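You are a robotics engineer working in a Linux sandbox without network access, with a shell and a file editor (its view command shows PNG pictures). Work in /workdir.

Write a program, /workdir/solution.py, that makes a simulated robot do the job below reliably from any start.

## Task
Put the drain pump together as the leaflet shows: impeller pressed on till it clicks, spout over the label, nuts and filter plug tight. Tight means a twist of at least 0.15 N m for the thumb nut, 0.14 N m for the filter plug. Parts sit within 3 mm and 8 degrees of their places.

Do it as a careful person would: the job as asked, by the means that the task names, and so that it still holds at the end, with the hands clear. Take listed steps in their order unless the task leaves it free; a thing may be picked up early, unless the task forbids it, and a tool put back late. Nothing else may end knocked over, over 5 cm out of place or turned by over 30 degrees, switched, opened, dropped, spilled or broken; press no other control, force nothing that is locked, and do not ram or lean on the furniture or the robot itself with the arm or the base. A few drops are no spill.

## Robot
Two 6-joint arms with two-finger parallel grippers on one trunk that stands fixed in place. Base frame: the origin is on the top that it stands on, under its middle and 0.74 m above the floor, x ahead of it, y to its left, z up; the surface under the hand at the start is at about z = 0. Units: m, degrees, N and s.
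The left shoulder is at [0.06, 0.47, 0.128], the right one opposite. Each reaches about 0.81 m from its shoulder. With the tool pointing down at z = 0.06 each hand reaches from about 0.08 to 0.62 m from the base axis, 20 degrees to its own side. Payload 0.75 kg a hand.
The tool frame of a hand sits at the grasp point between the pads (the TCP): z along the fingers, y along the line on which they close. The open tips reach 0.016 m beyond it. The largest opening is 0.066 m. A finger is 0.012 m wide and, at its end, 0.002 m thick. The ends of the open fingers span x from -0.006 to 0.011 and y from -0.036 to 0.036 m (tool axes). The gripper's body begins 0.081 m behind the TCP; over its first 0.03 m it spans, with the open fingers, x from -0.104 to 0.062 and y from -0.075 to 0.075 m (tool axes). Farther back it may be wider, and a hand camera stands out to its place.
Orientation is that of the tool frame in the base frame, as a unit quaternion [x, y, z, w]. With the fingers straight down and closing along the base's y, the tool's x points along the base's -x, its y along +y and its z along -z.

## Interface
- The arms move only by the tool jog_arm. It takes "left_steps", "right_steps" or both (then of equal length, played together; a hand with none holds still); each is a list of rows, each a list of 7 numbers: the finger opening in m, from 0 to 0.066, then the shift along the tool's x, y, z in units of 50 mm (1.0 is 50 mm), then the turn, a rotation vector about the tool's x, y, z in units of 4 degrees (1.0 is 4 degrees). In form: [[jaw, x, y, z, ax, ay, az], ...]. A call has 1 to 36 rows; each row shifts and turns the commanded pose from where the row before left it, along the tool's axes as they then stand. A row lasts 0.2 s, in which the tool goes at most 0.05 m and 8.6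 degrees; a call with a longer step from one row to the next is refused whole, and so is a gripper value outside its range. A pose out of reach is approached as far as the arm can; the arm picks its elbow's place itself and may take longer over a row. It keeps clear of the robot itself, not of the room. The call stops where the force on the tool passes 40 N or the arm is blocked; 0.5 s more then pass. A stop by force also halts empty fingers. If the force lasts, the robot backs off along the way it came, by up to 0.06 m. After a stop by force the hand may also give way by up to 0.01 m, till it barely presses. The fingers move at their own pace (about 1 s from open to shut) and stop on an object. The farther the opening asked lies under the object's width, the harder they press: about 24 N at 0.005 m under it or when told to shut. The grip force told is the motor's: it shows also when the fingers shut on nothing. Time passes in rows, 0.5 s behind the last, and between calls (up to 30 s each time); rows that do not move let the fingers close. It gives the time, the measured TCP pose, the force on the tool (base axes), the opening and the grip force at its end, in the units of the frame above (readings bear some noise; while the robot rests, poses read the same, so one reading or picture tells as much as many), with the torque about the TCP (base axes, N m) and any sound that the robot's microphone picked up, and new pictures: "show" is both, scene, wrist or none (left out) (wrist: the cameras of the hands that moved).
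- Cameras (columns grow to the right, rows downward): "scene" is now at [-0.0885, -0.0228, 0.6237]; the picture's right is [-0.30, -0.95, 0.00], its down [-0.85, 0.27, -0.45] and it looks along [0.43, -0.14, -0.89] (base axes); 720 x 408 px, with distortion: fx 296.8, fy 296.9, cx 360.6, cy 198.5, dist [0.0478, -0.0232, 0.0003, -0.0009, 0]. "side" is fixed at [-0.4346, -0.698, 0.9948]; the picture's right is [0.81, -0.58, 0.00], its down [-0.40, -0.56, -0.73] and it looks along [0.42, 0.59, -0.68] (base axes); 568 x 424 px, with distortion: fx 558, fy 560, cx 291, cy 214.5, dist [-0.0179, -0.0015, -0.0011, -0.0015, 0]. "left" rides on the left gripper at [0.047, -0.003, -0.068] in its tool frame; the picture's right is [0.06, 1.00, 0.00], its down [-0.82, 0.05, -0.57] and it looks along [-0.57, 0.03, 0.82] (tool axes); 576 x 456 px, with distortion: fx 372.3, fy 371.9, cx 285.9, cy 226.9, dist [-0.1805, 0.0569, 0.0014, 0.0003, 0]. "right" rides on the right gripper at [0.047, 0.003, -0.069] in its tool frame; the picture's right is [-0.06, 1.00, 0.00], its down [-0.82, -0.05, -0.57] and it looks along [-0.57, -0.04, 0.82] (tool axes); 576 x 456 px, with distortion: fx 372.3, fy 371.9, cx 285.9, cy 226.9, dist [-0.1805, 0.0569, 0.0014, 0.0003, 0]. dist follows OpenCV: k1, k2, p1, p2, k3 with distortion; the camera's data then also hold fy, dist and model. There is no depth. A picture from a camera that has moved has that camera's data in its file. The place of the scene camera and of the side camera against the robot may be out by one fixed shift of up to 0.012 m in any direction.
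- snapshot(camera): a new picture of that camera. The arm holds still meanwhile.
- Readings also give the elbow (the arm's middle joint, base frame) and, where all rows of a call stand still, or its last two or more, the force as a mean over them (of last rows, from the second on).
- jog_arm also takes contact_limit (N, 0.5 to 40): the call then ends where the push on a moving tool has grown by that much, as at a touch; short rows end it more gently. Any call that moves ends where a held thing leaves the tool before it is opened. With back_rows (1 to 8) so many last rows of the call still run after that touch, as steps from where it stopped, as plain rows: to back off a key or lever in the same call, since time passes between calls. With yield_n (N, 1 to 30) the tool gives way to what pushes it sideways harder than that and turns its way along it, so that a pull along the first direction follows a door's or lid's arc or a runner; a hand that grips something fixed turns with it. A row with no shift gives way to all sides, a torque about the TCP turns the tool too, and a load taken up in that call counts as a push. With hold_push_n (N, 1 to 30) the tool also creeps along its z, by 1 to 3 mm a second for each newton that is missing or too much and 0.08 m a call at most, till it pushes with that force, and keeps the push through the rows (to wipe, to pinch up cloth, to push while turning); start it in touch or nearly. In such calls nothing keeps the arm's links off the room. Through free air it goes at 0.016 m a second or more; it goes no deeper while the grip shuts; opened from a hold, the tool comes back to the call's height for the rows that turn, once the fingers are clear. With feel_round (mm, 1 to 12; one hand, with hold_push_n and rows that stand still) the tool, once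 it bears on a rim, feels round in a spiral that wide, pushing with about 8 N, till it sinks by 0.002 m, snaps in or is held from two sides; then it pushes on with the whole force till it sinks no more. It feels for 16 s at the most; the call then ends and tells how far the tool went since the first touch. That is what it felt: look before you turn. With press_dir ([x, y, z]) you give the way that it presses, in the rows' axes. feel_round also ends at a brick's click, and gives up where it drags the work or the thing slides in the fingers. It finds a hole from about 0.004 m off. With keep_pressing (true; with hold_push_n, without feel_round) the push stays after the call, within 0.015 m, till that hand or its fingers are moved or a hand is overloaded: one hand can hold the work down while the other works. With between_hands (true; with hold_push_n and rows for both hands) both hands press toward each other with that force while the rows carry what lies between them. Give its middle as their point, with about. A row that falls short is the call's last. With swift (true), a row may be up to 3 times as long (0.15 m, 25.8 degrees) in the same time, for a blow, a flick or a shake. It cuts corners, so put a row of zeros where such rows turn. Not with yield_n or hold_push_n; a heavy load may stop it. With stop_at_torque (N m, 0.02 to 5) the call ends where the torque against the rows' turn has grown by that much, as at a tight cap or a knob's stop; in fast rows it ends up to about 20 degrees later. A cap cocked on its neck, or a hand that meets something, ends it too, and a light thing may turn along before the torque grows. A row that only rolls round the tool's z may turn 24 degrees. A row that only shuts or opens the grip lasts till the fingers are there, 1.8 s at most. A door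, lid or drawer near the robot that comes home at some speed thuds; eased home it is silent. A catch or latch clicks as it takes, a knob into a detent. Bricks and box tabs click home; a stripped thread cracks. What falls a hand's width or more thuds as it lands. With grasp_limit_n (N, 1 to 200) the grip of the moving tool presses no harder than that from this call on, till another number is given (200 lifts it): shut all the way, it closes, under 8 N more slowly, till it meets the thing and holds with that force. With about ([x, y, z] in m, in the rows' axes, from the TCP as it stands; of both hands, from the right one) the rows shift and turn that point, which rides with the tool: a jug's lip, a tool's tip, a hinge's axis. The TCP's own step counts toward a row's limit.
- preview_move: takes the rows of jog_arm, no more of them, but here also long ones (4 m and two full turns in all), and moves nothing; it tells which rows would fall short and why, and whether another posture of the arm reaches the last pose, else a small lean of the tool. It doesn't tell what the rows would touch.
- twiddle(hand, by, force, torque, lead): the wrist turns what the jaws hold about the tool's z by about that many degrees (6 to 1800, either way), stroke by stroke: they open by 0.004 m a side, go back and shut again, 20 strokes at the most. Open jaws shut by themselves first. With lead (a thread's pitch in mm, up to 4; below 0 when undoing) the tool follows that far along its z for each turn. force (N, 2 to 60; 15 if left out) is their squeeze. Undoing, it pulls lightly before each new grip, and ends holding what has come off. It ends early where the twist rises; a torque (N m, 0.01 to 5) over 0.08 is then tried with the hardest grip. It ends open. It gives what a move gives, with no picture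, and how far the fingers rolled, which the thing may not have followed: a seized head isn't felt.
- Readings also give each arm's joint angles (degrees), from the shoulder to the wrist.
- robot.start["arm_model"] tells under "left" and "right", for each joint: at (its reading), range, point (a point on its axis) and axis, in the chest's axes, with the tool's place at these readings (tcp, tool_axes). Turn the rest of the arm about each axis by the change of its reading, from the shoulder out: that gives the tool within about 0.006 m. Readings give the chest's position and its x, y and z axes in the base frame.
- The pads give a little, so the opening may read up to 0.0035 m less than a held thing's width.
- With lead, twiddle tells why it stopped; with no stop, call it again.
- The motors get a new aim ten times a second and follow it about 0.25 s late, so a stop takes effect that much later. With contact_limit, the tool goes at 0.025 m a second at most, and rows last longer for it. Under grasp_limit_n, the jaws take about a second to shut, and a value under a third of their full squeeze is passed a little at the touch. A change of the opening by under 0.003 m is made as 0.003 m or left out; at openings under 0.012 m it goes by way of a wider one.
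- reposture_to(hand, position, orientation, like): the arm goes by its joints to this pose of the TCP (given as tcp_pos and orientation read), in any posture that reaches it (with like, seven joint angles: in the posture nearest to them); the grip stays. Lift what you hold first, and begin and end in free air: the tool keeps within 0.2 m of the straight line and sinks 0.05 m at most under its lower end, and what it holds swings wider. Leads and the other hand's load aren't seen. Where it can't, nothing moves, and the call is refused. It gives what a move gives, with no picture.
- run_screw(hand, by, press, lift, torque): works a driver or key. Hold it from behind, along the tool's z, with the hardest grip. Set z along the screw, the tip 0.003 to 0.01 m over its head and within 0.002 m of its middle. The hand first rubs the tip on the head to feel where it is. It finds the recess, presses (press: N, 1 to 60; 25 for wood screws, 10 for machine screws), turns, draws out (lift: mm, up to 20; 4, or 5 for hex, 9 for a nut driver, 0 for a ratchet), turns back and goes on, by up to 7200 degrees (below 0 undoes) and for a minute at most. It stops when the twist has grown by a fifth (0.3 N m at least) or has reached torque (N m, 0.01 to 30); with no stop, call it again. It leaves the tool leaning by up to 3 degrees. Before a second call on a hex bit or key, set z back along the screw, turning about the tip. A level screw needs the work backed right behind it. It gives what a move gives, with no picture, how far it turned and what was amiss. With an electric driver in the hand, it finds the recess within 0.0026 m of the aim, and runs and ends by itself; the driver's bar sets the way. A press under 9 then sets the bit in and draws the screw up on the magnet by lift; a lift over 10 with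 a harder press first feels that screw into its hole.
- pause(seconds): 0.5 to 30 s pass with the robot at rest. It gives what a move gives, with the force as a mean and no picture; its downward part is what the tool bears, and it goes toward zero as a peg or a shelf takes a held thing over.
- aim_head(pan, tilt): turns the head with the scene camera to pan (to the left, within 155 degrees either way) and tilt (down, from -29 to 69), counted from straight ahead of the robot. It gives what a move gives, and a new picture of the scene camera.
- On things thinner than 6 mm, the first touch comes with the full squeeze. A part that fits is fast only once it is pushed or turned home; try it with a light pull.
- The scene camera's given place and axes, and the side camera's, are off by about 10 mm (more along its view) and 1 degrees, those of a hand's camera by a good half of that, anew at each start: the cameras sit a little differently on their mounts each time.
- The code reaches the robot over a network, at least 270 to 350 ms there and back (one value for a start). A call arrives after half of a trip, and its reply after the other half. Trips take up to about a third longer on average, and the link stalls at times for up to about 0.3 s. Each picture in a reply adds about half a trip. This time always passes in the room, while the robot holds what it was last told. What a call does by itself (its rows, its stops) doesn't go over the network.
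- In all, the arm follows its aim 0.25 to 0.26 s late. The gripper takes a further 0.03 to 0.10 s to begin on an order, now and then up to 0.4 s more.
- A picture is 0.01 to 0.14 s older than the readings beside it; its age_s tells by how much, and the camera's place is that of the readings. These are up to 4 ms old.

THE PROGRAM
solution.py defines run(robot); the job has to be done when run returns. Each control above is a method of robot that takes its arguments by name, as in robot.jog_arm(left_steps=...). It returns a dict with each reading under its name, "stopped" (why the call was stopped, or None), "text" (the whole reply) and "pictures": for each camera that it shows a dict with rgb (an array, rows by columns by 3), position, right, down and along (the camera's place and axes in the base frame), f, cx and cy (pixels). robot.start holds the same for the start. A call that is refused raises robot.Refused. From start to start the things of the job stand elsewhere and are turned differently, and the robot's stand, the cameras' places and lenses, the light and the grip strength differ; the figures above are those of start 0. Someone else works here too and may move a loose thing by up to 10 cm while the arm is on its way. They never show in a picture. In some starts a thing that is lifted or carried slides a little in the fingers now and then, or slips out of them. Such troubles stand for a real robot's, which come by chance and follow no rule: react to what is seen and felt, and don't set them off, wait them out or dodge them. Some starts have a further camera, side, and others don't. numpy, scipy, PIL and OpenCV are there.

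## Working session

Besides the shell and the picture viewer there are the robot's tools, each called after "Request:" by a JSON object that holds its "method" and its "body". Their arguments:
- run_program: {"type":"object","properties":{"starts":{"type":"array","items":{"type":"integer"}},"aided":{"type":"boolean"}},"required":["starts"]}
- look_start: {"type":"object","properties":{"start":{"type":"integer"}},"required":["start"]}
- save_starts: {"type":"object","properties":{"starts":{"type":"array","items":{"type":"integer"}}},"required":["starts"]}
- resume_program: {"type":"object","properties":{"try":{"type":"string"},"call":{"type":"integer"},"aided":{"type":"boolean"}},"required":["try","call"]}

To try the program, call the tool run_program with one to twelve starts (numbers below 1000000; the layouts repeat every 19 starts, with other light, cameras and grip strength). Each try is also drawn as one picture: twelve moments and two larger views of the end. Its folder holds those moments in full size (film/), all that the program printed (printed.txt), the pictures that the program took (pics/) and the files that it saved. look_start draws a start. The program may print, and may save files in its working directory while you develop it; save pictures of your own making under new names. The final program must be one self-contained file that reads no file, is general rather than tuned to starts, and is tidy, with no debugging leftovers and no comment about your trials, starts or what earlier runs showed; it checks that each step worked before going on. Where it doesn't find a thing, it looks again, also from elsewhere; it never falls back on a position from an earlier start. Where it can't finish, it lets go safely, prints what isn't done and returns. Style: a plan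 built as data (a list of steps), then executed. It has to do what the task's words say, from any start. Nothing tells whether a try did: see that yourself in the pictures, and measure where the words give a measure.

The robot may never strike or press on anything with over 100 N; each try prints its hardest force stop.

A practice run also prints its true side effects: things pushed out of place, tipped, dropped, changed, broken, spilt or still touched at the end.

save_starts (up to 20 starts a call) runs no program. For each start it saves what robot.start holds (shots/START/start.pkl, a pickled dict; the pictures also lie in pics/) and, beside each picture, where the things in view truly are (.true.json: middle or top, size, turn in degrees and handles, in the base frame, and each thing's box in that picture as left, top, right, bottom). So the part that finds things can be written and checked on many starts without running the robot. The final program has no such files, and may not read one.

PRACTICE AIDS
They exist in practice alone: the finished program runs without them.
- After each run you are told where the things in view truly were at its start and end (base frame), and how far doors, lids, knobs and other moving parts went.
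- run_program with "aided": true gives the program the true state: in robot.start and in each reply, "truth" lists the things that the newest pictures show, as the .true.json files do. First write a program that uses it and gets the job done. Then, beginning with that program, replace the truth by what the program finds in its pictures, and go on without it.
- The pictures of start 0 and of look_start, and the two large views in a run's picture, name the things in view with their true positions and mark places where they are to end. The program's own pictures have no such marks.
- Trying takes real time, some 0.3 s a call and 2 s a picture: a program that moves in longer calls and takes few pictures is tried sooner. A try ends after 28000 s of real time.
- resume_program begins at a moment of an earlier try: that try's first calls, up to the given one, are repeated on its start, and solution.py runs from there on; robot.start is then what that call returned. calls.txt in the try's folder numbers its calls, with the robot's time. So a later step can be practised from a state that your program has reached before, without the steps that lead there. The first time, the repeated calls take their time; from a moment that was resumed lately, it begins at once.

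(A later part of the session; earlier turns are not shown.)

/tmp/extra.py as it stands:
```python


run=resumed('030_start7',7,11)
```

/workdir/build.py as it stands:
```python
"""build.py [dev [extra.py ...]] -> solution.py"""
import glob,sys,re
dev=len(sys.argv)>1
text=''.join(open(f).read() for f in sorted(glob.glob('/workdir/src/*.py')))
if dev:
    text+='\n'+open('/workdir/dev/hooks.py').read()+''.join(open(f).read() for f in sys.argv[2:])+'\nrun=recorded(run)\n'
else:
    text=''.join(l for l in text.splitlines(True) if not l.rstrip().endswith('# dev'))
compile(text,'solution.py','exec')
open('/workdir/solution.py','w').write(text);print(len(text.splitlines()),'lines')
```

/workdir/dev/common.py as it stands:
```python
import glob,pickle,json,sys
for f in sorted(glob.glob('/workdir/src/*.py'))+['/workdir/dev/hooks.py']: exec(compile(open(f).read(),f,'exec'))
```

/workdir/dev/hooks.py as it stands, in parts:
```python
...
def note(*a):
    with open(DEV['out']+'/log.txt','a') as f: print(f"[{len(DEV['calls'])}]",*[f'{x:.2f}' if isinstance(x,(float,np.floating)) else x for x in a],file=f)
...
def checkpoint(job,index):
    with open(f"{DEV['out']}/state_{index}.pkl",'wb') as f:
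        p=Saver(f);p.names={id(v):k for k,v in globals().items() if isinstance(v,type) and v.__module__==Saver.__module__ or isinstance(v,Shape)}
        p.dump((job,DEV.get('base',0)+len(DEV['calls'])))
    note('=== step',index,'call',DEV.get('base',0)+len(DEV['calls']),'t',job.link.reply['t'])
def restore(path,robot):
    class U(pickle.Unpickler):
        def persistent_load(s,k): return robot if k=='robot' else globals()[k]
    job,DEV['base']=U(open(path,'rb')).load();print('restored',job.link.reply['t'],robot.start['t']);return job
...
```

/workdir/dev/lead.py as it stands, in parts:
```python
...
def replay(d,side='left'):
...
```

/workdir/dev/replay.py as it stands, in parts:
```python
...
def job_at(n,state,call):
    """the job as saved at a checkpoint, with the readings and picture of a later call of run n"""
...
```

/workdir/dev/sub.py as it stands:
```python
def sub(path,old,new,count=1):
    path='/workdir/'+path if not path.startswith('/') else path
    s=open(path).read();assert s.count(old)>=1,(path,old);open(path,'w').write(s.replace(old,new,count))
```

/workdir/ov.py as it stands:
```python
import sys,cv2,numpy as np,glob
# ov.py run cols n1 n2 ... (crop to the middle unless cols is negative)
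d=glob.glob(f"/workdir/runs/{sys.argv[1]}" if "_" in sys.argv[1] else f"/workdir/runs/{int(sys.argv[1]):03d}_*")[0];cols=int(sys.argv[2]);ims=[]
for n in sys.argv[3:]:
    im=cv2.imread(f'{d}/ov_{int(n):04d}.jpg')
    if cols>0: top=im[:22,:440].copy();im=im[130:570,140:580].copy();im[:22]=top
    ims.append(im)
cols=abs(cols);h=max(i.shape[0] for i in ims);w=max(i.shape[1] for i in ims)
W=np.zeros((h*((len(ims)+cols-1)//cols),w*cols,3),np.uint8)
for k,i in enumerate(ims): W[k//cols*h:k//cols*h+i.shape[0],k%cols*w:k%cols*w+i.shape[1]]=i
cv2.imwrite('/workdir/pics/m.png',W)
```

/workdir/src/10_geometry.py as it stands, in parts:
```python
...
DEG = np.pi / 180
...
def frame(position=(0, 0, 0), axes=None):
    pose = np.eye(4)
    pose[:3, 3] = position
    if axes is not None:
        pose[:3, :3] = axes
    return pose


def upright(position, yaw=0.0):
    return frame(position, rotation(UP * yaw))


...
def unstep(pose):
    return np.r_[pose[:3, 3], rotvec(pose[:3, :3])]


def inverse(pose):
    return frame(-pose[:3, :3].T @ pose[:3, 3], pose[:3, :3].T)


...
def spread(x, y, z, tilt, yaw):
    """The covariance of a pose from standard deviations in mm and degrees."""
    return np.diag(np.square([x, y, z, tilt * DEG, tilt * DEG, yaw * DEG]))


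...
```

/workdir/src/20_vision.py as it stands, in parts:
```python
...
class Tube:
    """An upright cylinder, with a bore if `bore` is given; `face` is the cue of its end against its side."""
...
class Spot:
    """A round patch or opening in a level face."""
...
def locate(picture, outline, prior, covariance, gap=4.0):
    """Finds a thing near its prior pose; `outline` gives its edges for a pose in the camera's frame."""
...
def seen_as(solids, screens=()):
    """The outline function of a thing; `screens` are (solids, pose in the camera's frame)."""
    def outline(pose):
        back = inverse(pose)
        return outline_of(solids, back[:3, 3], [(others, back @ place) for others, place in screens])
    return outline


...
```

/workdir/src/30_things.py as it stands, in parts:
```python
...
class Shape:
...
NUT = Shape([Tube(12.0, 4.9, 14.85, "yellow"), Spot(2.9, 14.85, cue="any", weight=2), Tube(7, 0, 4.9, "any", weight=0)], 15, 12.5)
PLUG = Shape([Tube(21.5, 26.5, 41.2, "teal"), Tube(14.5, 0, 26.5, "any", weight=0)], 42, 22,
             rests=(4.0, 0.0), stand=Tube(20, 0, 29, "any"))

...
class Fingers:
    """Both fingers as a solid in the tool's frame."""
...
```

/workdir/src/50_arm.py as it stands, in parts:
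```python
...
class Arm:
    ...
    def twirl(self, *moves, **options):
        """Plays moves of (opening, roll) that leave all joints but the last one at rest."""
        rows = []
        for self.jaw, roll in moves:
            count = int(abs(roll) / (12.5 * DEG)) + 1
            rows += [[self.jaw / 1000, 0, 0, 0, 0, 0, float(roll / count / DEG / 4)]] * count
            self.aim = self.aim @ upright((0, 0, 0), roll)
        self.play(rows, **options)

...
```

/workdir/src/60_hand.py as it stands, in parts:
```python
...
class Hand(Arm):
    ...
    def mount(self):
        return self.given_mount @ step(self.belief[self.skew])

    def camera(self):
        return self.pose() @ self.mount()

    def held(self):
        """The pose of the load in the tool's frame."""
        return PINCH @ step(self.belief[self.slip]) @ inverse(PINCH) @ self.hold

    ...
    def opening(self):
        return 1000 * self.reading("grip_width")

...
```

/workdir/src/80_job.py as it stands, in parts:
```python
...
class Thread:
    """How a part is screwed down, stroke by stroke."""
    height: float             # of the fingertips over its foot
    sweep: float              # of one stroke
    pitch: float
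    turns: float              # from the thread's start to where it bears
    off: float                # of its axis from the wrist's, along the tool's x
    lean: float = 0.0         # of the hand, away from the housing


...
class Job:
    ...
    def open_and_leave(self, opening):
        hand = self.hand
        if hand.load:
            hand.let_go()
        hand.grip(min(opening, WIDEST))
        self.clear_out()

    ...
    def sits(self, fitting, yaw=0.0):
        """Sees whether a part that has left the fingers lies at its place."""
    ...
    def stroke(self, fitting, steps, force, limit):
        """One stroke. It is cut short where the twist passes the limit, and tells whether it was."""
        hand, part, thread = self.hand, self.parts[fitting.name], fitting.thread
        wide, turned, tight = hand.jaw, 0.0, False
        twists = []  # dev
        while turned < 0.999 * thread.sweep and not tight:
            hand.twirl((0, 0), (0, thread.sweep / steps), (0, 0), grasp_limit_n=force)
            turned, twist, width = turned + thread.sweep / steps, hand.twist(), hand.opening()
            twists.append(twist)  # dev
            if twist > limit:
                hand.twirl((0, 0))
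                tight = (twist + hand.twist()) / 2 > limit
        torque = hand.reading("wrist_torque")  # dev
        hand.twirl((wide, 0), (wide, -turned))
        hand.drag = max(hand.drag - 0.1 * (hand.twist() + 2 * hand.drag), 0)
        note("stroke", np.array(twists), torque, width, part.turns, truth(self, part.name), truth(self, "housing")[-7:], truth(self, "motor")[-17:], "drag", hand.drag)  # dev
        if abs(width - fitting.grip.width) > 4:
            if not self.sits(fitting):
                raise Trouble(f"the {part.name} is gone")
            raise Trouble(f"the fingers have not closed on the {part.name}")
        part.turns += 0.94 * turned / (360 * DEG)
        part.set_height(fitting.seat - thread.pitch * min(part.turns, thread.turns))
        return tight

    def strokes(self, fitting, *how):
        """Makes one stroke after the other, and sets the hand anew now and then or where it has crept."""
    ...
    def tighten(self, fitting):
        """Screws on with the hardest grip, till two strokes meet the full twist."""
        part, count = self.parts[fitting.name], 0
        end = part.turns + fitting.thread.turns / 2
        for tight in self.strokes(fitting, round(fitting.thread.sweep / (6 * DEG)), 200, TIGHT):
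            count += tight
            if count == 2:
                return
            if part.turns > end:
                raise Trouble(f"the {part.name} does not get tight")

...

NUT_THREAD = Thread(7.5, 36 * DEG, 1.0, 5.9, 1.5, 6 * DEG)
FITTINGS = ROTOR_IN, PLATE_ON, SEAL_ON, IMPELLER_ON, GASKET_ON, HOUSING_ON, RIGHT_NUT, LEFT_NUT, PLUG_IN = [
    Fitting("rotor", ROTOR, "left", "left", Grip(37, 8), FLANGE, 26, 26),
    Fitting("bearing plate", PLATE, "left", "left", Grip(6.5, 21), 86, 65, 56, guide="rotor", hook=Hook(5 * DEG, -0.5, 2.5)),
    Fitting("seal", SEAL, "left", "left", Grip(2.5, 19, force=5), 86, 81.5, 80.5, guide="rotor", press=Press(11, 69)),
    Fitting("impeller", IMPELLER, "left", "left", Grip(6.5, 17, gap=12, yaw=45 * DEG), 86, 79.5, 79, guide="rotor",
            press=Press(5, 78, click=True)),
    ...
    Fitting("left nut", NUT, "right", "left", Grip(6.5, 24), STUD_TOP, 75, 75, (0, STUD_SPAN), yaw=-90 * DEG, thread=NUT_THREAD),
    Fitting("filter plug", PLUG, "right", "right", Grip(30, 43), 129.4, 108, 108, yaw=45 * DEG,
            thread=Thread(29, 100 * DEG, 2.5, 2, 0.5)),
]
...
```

Request:
{"method": "resume_program", "body": {"try": "034_start7", "call": 1159, "aided": true}}

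```text
start 7: the program ran to its end; ended at 2075 s after 70 calls; force stops 0; side effects: pump filter is still touched; picture: runs/035_start7/film.png
truly, at the start (base frame, m): pump motor middle [0.193, 0.0, 0.044], turned -96.0 degrees; rotor middle [0.23, 0.15, 0.041], turned -90.0 degrees; bearing plate middle [0.13, 0.26, 0.018], turned -90.0 degrees; shaft seal middle [0.13, 0.2, 0.016], turned -90.0 degrees; gasket ring middle [0.23, 0.245, 0.022], turned -90.0 degrees; pump housing middle [0.244, -0.261, 0.044], turned -86.0 degrees; impeller middle [0.13, 0.14, 0.018], turned -90.0 degrees; thumb nut middle [0.141, -0.248, 0.019], turned 4.0 degrees; thumb nut middle [0.145, -0.303, 0.019], turned 4.0 degrees; filter plug middle [0.141, -0.183, 0.036], turned 4.0 degrees; pump leaflet middle [0.407, 0.34, 0.133], turned -90.0 degrees; rotor board middle [0.18, 0.2, 0.012], turned -90.0 degrees; housing board middle [0.195, -0.235, 0.021], turned -86.0 degrees
truly, at the end (base frame, m): pump motor middle [0.194, -0.002, 0.044], turned -97.0 degrees; gasket ring middle [0.194, -0.001, 0.059], turned 173.0 degrees; pump housing middle [0.183, 0.001, 0.095], turned -97.0 degrees; thumb nut middle [0.188, -0.048, 0.076], turned 86.0 degrees; thumb nut middle [0.199, 0.045, 0.076], turned 6.0 degrees; filter plug middle [0.193, -0.001, 0.131], turned 40.0 degrees; pump leaflet middle [0.407, 0.34, 0.133], turned -90.0 degrees; rotor board middle [0.18, 0.2, 0.012], turned -90.0 degrees; housing board middle [0.195, -0.235, 0.021], turned -86.0 degrees
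restored 1964.7 1964.7
```

```bash
cd /workdir && grep -v "slip\|see motor\|board" runs/035_start7/log.txt | cut -c1-150; ls runs/035_start7 | grep ov_ | tail -5 | tr '\n' ' '
```

```text
[6] fingers right 0.95 [ 3.32 -5.12  4.16]
[9] fingers right 0.85 [ 3.31 -5.09  4.14]
[12] fingers right 0.96 [ 3.3  -5.07  4.12]
[15] see filter plug q 0.68 seen 0.91 d [ 0.35  0.13 -1.1  -0.05 -0.06 -0.01] 
[15] pick filter plug [ 138.86 -183.58   13.37] yaw 3.13 TRUE rel [ -51. -182.] z [15. 57.] yaw 4.0 tilt 0
[18] see filter plug q 0.54 seen 1.00 d [ 0.65 -0.18 -0.2  -0.07  0.17 -0.01] 
[21] see filter plug q 0.54 seen 1.00 d [ 0.26 -0.14  0.73 -0.01  0.09 -0.  ] 
[23] approach 1 [ 0.19 -0.77 -1.02]
[25] see filter plug q 0.49 seen 1.00 d [ 0.31 -0.49  0.45  0.22  0.06 -0.  ] 
[27] approach 1 [0.25 0.59 0.91]
[28] grip 42.60 29.80 [ 3.8  -0.59 45.74]
[30] held filter plug q 0.51 0.55 score 0.51 0.55
[33] held filter plug q 0.43 0.43 score 0.43 0.43
[36] held filter plug q 0.52 0.55 score 0.51 0.55
[38] approach 1 [-0.23 -0.17 -1.21]
[40] held filter plug q 0.52 0.53 score 0.52 0.53
[40] hover load [ -0.03  -0.17 140.2 ] tilt [0.01 0.17] F [1.8, 8.1, 2.3] w 42.60 TRUE rel [0. 0.] z [141. 183.] yaw 38.0 tilt 0
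[46] approach 3 [-0.26  0.32 -0.79]
[48] held filter plug q 0.53 0.54 score 0.53 0.54
[48] hover load [ -0.08   0.38 131.86] tilt [0.07 0.03] F [2.3, 8.7, 2.0] w 42.60 TRUE rel [0. 0.] z [133. 175.] yaw 38.0 tilt 0
[48] === step 20 call 1207 t 2041.70
[58] approach 5 [-0.1  -0.21  1.91]
[61] held filter plug q 0.54 0.55 score 0.54 0.54
[61] enter load [ -1.08   0.62 124.43] tilt [-0.11  0.05] F [2.5, 7.7, 1.0] w 42.60 TRUE rel [-1.  1.] z [125. 167.] yaw 38.0 tilt 0
[62] down load [  0.1    0.77 120.61] tilt [-0.13 -0.1 ] F [1.7, 7.9, 0.9] w 42.60 TRUE rel [0. 1.] z [121. 163.] yaw 38.0 tilt 0
[63] down load [  0.22   1.11 118.27] tilt [ 0.05 -0.26] F [1.1, 5.4, 1.2] w 42.60 TRUE rel [0. 1.] z [119. 161.] yaw 38.0 tilt 0
[64] down load [ -0.36   0.67 112.84] tilt [-0.03 -0.13] F [1.5, 4.0, 1.5] w 42.60 TRUE rel [0. 1.] z [113. 155.] yaw 38.0 tilt 0
[65] down load [  0.24  -0.19 107.38] tilt [ 0.1  -0.07] F [-0.1, 4.0, 6.2] w 42.60 TRUE rel [0. 1.] z [108. 150.] yaw 40.0 tilt 0
[66] down load [  0.29  -0.15 107.33] tilt [ 0.02 -0.17] F [0.1, 1.3, 15.8] w 42.60 TRUE rel [0. 1.] z [108. 150.] yaw 40.0 tilt 0
[67] down load [  0.39  -0.1  107.33] tilt [-0.06 -0.24] F [1.0, 5.0, 16.7] w 42.60 TRUE rel [0. 1.] z [108. 150.] yaw 40.0 tilt 0
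[70] held filter plug q 0.54 0.54 score 0.54 0.54
[70] rest load [ -0.08   0.61 108.86] tilt [-0.11 -0.21] F [-0.6, -5.0, -1.4] w 42.60 TRUE rel [-1.  1.] z [110. 152.] yaw 40.0 tilt 0
[70] === step 21 call 1229 t 2074.80
ov_0036.jpg ov_0040.jpg ov_0048.jpg ov_0061.jpg ov_0070.jpg 
```

```bash
cd /workdir && python3 ov.py 035_start7 3 15 18 25 33 48 70
```

```text
(no output)
```

View /workdir/pics/m.png

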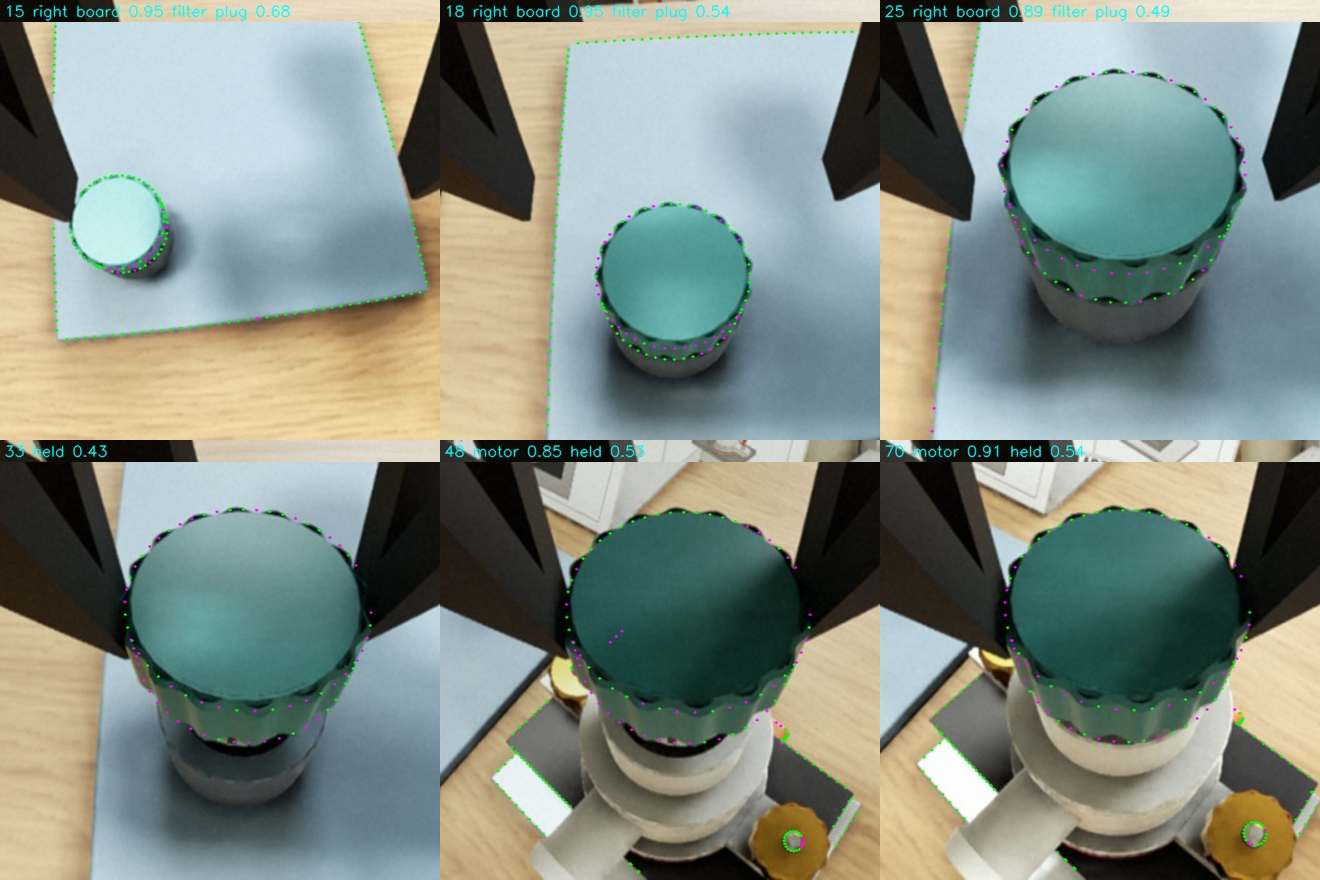

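```bash
cd /workdir && cat > /tmp/d5.py <<'E'
exec(open('/workdir/dev/replay.py').read())
data=[]
for call in (15,18,21,25):
    job,p=job_at('035_start7','/workdir/runs/035_start7/state_20.pkl',call)
    hand=job.hand;hand.load=None
    pose=inverse(hand.camera())@upright((139.5,-184,14));data.append((p,pose,[([PLUG.stand],pose@frame((0,0,-3)))]))
for call in (30,33,40,48,70):
    job,p=job_at('035_start7','/workdir/runs/035_start7/state_20.pkl',call);p.hidden[:]=0
    hand=job.hand;data.append((p,inverse(hand.mount())@hand.held(),[([Fingers(hand.opening())],inverse(hand.mount()))]))
def test(name,solids):
    q=[];d=[]
    for p,pose,sc in data:
        m=locate(p,seen_as(solids,sc),pose,spread(1.5,1.5,1.5,1,.1));q.append(m.quality);d.append(unstep(inverse(pose)@m.pose)[:3])
    print(name,np.array(q),np.mean(d[:4],0),np.mean(d[4:],0))
test('old',PLUG.solids)
for r in (19.6,19.9,20.2):
  for cue in ('any','light'):
    test(f'{r} {cue}',[Tube(21.5,26.5,41.2,'teal',weight=.5),Spot(r,42,cue=cue,weight=1.5)])
E
python3 /tmp/d5.py | grep -v restored
```

```text
old [0.65 0.51 0.54 0.52 0.49 0.44 0.52 0.55 0.51] [ 0.06  0.12 -0.32] [ 0.69 -0.16 -0.8 ]
19.6 any [0.75 0.61 0.66 0.68 0.7  0.66 0.64 0.65 0.68] [-0.29 -0.03  1.31] [-0.38  0.2   1.29]
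19.6 light [0.8  0.63 0.67 0.69 0.72 0.69 0.5  0.52 0.53] [-0.24 -0.02  1.2 ] [-0.31  0.2   1.25]
19.9 any [0.79 0.65 0.68 0.69 0.7  0.64 0.63 0.62 0.63] [ 0.   -0.04  0.  ] [0.29 0.13 0.35]
19.9 light [0.85 0.66 0.68 0.69 0.71 0.67 0.49 0.49 0.51] [ 0.11 -0.05 -0.15] [0.25 0.11 0.37]
20.2 any [0.79 0.69 0.72 0.65 0.66 0.63 0.64 0.65 0.62] [ 0.62 -0.09 -1.44] [ 1.13  0.04 -0.7 ]
20.2 light [0.83 0.71 0.72 0.68 0.69 0.68 0.54 0.57 0.5 ] [ 0.69 -0.08 -1.56] [ 1.15  0.04 -0.71]
```

```bash
cd /workdir && python3 - <<'E'
exec(open('/workdir/dev/sub.py').read())
sub('src/30_things.py','''PLUG = Shape([Tube(21.5, 26.5, 41.2, "teal"), Tube(14.5, 0, 26.5, "any", weight=0)], 42, 22,
''','''PLUG = Shape([Tube(21.5, 26.5, 41.2, "teal", weight=0.5), Spot(19.9, 42, cue="any", weight=1.5),
              Tube(14.5, 0, 26.5, "any", weight=0)], 42, 22,
''')
E
cat > dev/e11.py <<'E'

def run(robot):
    job=restore('/workdir/runs/035_start7/state_21.pkl',robot);job.fittings=FITTINGS
    f=PLUG_IN;hand=job.hand;f.thread.turns=5;f.thread.pitch=1.5
    job.open_and_leave(51);note('sits',job.sits(f))
    n=0
    for t in job.strokes(f,5,14,0.13):
        n+=1
        if t or n>20: break
    checkpoint(job,22)
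    for t in job.strokes(f,16,200,0.36):
        n+=1
        if t or n>24: break
E
python3 build.py dev dev/e11.py
```

```text
1785 lines
```

Request:
{"method": "resume_program", "body": {"try": "035_start7", "call": 1229, "aided": true}}

```text
start 7: the program ran to its end; ended at 2226 s after 85 calls; force stops 0; side effects: none; picture: runs/036_start7/film.png
truly, at the start (base frame, m): pump motor middle [0.193, 0.0, 0.044], turned -96.0 degrees; rotor middle [0.23, 0.15, 0.041], turned -90.0 degrees; bearing plate middle [0.13, 0.26, 0.018], turned -90.0 degrees; shaft seal middle [0.13, 0.2, 0.016], turned -90.0 degrees; gasket ring middle [0.23, 0.245, 0.022], turned -90.0 degrees; pump housing middle [0.244, -0.261, 0.044], turned -86.0 degrees; impeller middle [0.13, 0.14, 0.018], turned -90.0 degrees; thumb nut middle [0.141, -0.248, 0.019], turned 4.0 degrees; thumb nut middle [0.145, -0.303, 0.019], turned 4.0 degrees; filter plug middle [0.141, -0.183, 0.036], turned 4.0 degrees; pump leaflet middle [0.407, 0.34, 0.133], turned -90.0 degrees; rotor board middle [0.18, 0.2, 0.012], turned -90.0 degrees; housing board middle [0.195, -0.235, 0.021], turned -86.0 degrees
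truly, at the end (base frame, m): pump motor middle [0.191, -0.004, 0.044], turned -111.0 degrees; gasket ring middle [0.191, -0.003, 0.059], turned 159.0 degrees; pump housing middle [0.181, 0.001, 0.095], turned -111.0 degrees; thumb nut middle [0.174, -0.047, 0.076], turned 72.0 degrees; thumb nut middle [0.208, 0.04, 0.076], turned -8.0 degrees; filter plug middle [0.191, -0.002, 0.123], turned -75.0 degrees; pump leaflet middle [0.407, 0.34, 0.133], turned -90.0 degrees; rotor board middle [0.18, 0.2, 0.012], turned -90.0 degrees; housing board middle [0.195, -0.235, 0.021], turned -86.0 degrees
restored 2074.8 2075.1
```

```bash
cd /workdir && grep -v "slip\|see motor\|board" runs/036_start7/log.txt | cut -c1-260
```

```text
[5] askew filter plug q 0.67 seen 1.00
[5] placed filter plug [ 0.13  0.93 -0.45 -0.18  0.51  0.  ] TRUE rel [-1.  1.] z [108. 150.] yaw 40.0 tilt 0
[5] see filter plug q 0.66 seen 1.00 d [ 0.48  0.96 -0.62 -0.11  0.23 -0.  ] 
[5] sits True
[15] approach 2 [ 0.35 -0.22  0.73]
[22] stroke [-0.02 -0.01 -0.03  0.03  0.  ] [-0.16, -0.01, 0.01] 42.80 0.00 TRUE rel [0. 1.] z [108. 150.] yaw -60.0 tilt 0  tilt 0  yaw -97.0 tilt 0 drag 0.02
[28] stroke [0.01 0.02 0.06 0.02 0.03] [-0.03, -0.09, 0.04] 42.40 0.26 TRUE rel [0. 1.] z [107. 149.] yaw -160.0 tilt 0  tilt 0  yaw -97.0 tilt 0 drag 0.02
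[34] stroke [0.03 0.05 0.01 0.   0.02] [0.15, 0.03, 0.04] 42.80 0.52 TRUE rel [0. 1.] z [106. 148.] yaw 101.0 tilt 0  tilt 0 yaw -101.0 tilt 0 drag 0.01
[40] stroke [0.1  0.02 0.03 0.02 0.06] [0.14, 0.05, 0.08] 42.40 0.78 TRUE rel [1. 1.] z [106. 148.] yaw 1.0 tilt 0  tilt 0 yaw -104.0 tilt 0 drag 0.02
[46] stroke [ 0.08  0.04 -0.    0.01  0.03] [0.32, -0.02, 0.07] 42.80 1.04 TRUE rel [1. 2.] z [105. 147.] yaw -98.0 tilt 0  tilt 0 yaw -105.0 tilt 0 drag 0.02
[52] stroke [ 0.04  0.06  0.03  0.   -0.  ] [0.41, -0.1, 0.04] 42.60 1.31 TRUE rel [1. 1.] z [104. 146.] yaw 161.0 tilt 0  tilt 0 yaw -105.0 tilt 0 drag 0.02
[58] stroke [0.05 0.05 0.03 0.03 0.04] [0.22, 0.0, 0.07] 42.70 1.57 TRUE rel [1. 1.] z [103. 145.] yaw 61.0 tilt 0  tilt 0 yaw -106.0 tilt 0 drag 0.01
[64] stroke [0.07 0.03 0.04 0.01 0.05] [0.18, -0.05, 0.07] 42.70 1.83 TRUE rel [0. 1.] z [102. 144.] yaw -39.0 tilt 0  tilt 0 yaw -106.0 tilt 0 drag 0.01
[67] stroke [0.18] [0.18, 0.01, 0.22] 42.60 2.09 TRUE rel [1. 1.] z [102. 144.] yaw -59.0 tilt 0  tilt 0 yaw -109.0 tilt 0 drag 0.01
[67] === step 22 call 1296 t 2200.40
[79] approach 5 [ 0.7  -0.76 -0.45]
[85] stroke [0.23 0.17 0.56] [-0.07, 0.17, 0.6] 42.60 2.14 TRUE rel [0. 2.] z [102. 144.] yaw -75.0 tilt 0  tilt 0 yaw -111.0 tilt 0 drag 0.01
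```

```bash
cd /workdir
python3 - <<'E'
exec(open('/workdir/dev/sub.py').read())
J='src/80_job.py'
sub('src/50_arm.py','''        """Plays moves of (opening, roll) that leave all joints but the last one at rest."""
        rows = []
        for self.jaw, roll in moves:
            count = int(abs(roll) / (12.5 * DEG)) + 1
            rows += [[self.jaw / 1000, 0, 0, 0, 0, 0, float(roll / count / DEG / 4)]] * count
            self.aim = self.aim @ upright((0, 0, 0), roll)
''','''        """Plays moves of (opening, shift, roll) along and about the tool's z. A bare roll stirs no other joint."""
        rows = []
        for self.jaw, shift, roll in moves:
            count = int(abs(roll) / (12.5 * DEG)) + 1
            rows += [[self.jaw / 1000, 0, 0, float(shift / count / 50), 0, 0, float(roll / count / DEG / 4)]] * count
            self.aim = self.aim @ upright((0, 0, shift), roll)
''')
sub(J,'''            hand.twirl((0, 0), (0, thread.sweep / steps), (0, 0), grasp_limit_n=force)
''','''            sink = [] if turned or not thread.sink else [(0, thread.sink, 0)]
            hand.twirl((0, 0, 0), *sink, (0, 0, thread.sweep / steps), (0, 0, 0), grasp_limit_n=force)
''')
sub(J,'hand.twirl((0, 0))','hand.twirl((0, 0, 0))')
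sub(J,'hand.twirl((wide, 0), (wide, -turned))','hand.twirl((wide, -thread.sink, 0), (wide, 0, 0), (wide, 0, -turned))')
sub(J,'''    lean: float = 0.0         # of the hand, away from the housing
''','''    notch: float              # by which it is tightened between two readings of the twist
    lean: float = 0.0         # of the hand, away from the housing
    sink: float = 0.0         # of the hand's aim in a stroke, to keep the pump down on the table
''')
sub(J,'round(fitting.thread.sweep / (6 * DEG))','round(fitting.thread.sweep / fitting.thread.notch)')
sub(J,'Thread(7.5, 36 * DEG, 1.0, 5.9, 1.5, 6 * DEG)','Thread(7.5, 36 * DEG, 1.0, 5.9, 1.5, 6 * DEG, lean=6 * DEG)\nPLUG_THREAD = Thread(30, 100 * DEG, 3.0, 2.15, 0.5, 4 * DEG, sink=4.0)')
sub(J,''' yaw=45 * DEG,
            thread=Thread(29, 100 * DEG, 2.5, 2, 0.5)),''',''' yaw=45 * DEG, thread=PLUG_THREAD),''')
E
python3 build.py dev
```

```text
1775 lines
```

Request:
{"method": "run_program", "body": {"starts": [5,13], "aided": true}}

```text
start 5: the program ran to its end; ended at 2264 s after 1334 calls; force stops 0; side effects: none; picture: runs/037_start5/film.png
truly, at the start (base frame, m): pump motor middle [0.284, 0.02, 0.044], turned -97.0 degrees; rotor middle [0.33, 0.199, 0.041], turned -87.0 degrees; bearing plate middle [0.224, 0.304, 0.018], turned -87.0 degrees; shaft seal middle [0.227, 0.244, 0.016], turned -87.0 degrees; gasket ring middle [0.325, 0.294, 0.022], turned -87.0 degrees; pump housing middle [0.327, -0.22, 0.044], turned -90.0 degrees; impeller middle [0.23, 0.184, 0.018], turned -87.0 degrees; thumb nut middle [0.225, -0.2, 0.019], turned 0.0 degrees; thumb nut middle [0.225, -0.255, 0.019], turned 0.0 degrees; filter plug middle [0.23, -0.135, 0.036], turned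 0.0 degrees; rotor board middle [0.277, 0.246, 0.012], turned -87.0 degrees; pump leaflet middle [0.508, 0.398, 0.133], turned -93.0 degrees; housing board middle [0.28, -0.19, 0.021], turned -90.0 degrees
truly, at the end (base frame, m): pump motor middle [0.284, 0.018, 0.044], turned -98.0 degrees; rotor middle [0.284, 0.017, 0.056], turned -95.0 degrees; bearing plate middle [0.284, 0.017, 0.063], turned -100.0 degrees; shaft seal middle [0.284, 0.017, 0.074], turned -95.0 degrees; gasket ring middle [0.284, 0.019, 0.059], turned 172.0 degrees; pump housing middle [0.273, 0.02, 0.095], turned -99.0 degrees; impeller middle [0.284, 0.017, 0.085], turned -141.0 degrees; thumb nut middle [0.277, -0.029, 0.076], turned 134.0 degrees; thumb nut middle [0.291, 0.064, 0.076], turned 4.0 degrees; filter plug middle [0.284, 0.019, 0.123], turned 40.0 degrees; rotor board middle [0.277, 0.246, 0.012], turned -87.0 degrees; housing board middle [0.28, -0.19, 0.021], turned -90.0 degrees; pump leaflet middle [0.508, 0.398, 0.133], turned -93.0 degrees
push the seal on: the fingers have not closed on the seal
put the housing on, its spout over the label: the right arm cannot reach a pose
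tighten the right nut: the right arm cannot reach a pose
screw the filter plug in: the right arm cannot reach a pose
The pump is put together.

start 13: the program ran to its end; ended at 2071 s after 1178 calls; force stops 0; side effects: none; picture: runs/037_start13/film.png
truly, at the start (base frame, m): pump motor middle [0.137, 0.047, 0.044], turned -80.0 degrees; rotor middle [0.18, 0.2, 0.041], turned -90.0 degrees; bearing plate middle [0.08, 0.31, 0.018], turned -90.0 degrees; shaft seal middle [0.08, 0.25, 0.016], turned -90.0 degrees; gasket ring middle [0.18, 0.295, 0.022], turned -90.0 degrees; pump housing middle [0.177, -0.22, 0.044], turned -90.0 degrees; impeller middle [0.08, 0.19, 0.018], turned -90.0 degrees; thumb nut middle [0.075, -0.2, 0.019], turned 0.0 degrees; thumb nut middle [0.075, -0.255, 0.019], turned 0.0 degrees; filter plug middle [0.08, -0.135, 0.036], turned 0.0 degrees; pump leaflet middle [0.386, 0.355, 0.133], turned -91.0 degrees; rotor board middle [0.13, 0.25, 0.012], turned -90.0 degrees; housing board middle [0.13, -0.19, 0.021], turned -90.0 degrees
truly, at the end (base frame, m): pump motor middle [0.136, 0.047, 0.044], turned -81.0 degrees; rotor middle [0.136, 0.048, 0.056], turned -79.0 degrees; bearing plate middle [0.136, 0.048, 0.063], turned -81.0 degrees; shaft seal middle [0.136, 0.049, 0.074], turned -79.0 degrees; gasket ring middle [0.136, 0.048, 0.059], turned -165.0 degrees; pump housing middle [0.126, 0.045, 0.095], turned -81.0 degrees; impeller middle [0.136, 0.048, 0.085], turned -124.0 degrees; thumb nut middle [0.143, 0.001, 0.077], turned 123.0 degrees; thumb nut middle [0.129, 0.094, 0.076], turned -133.0 degrees; filter plug middle [0.136, 0.047, 0.123], turned 55.0 degrees; pump leaflet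 middle [0.386, 0.355, 0.133], turned -91.0 degrees; rotor board middle [0.13, 0.25, 0.012], turned -90.0 degrees; housing board middle [0.13, -0.19, 0.021], turned -90.0 degrees
The pump is put together.
```

```bash
cd /workdir && ls && ls src dev && wc -l src/*
```

```text
an1.py
build.py
dev
kin.py
mont.py
ov.py
pics
rows.npy
runs
shots
solution.py
src
start0
dev:
an2.py
arm0.py
b_finger.py
b_left.py
b_motor.py
b_motor2.py
b_right.py
b_right2.py
common.py
e1.py
e10.py
e11.py
e2.py
e3.py
e4.py
e5.py
e6.py
e7.py
e8.py
e9.py
first.py
fitshape.py
hooks.py
kdata.pkl
kfit.py
lead.py
left_fit.pkl
motor_fit.pkl
plot.py
q1.py
q2.py
q3.py
q4.py
r.py
replay.py
right_poses.pkl
rp.py
st.py
sub.py
t1.py
t_finger.py
t_scene.py
v1.py
v2.py
v3.py
vis0.py

src:
10_geometry.py
20_vision.py
30_things.py
40_filter.py
50_arm.py
60_hand.py
70_bench.py
80_job.py
   87 src/10_geometry.py
  371 src/20_vision.py
  112 src/30_things.py
   55 src/40_filter.py
  152 src/50_arm.py
  145 src/60_hand.py
  212 src/70_bench.py
  558 src/80_job.py
 1692 total
```

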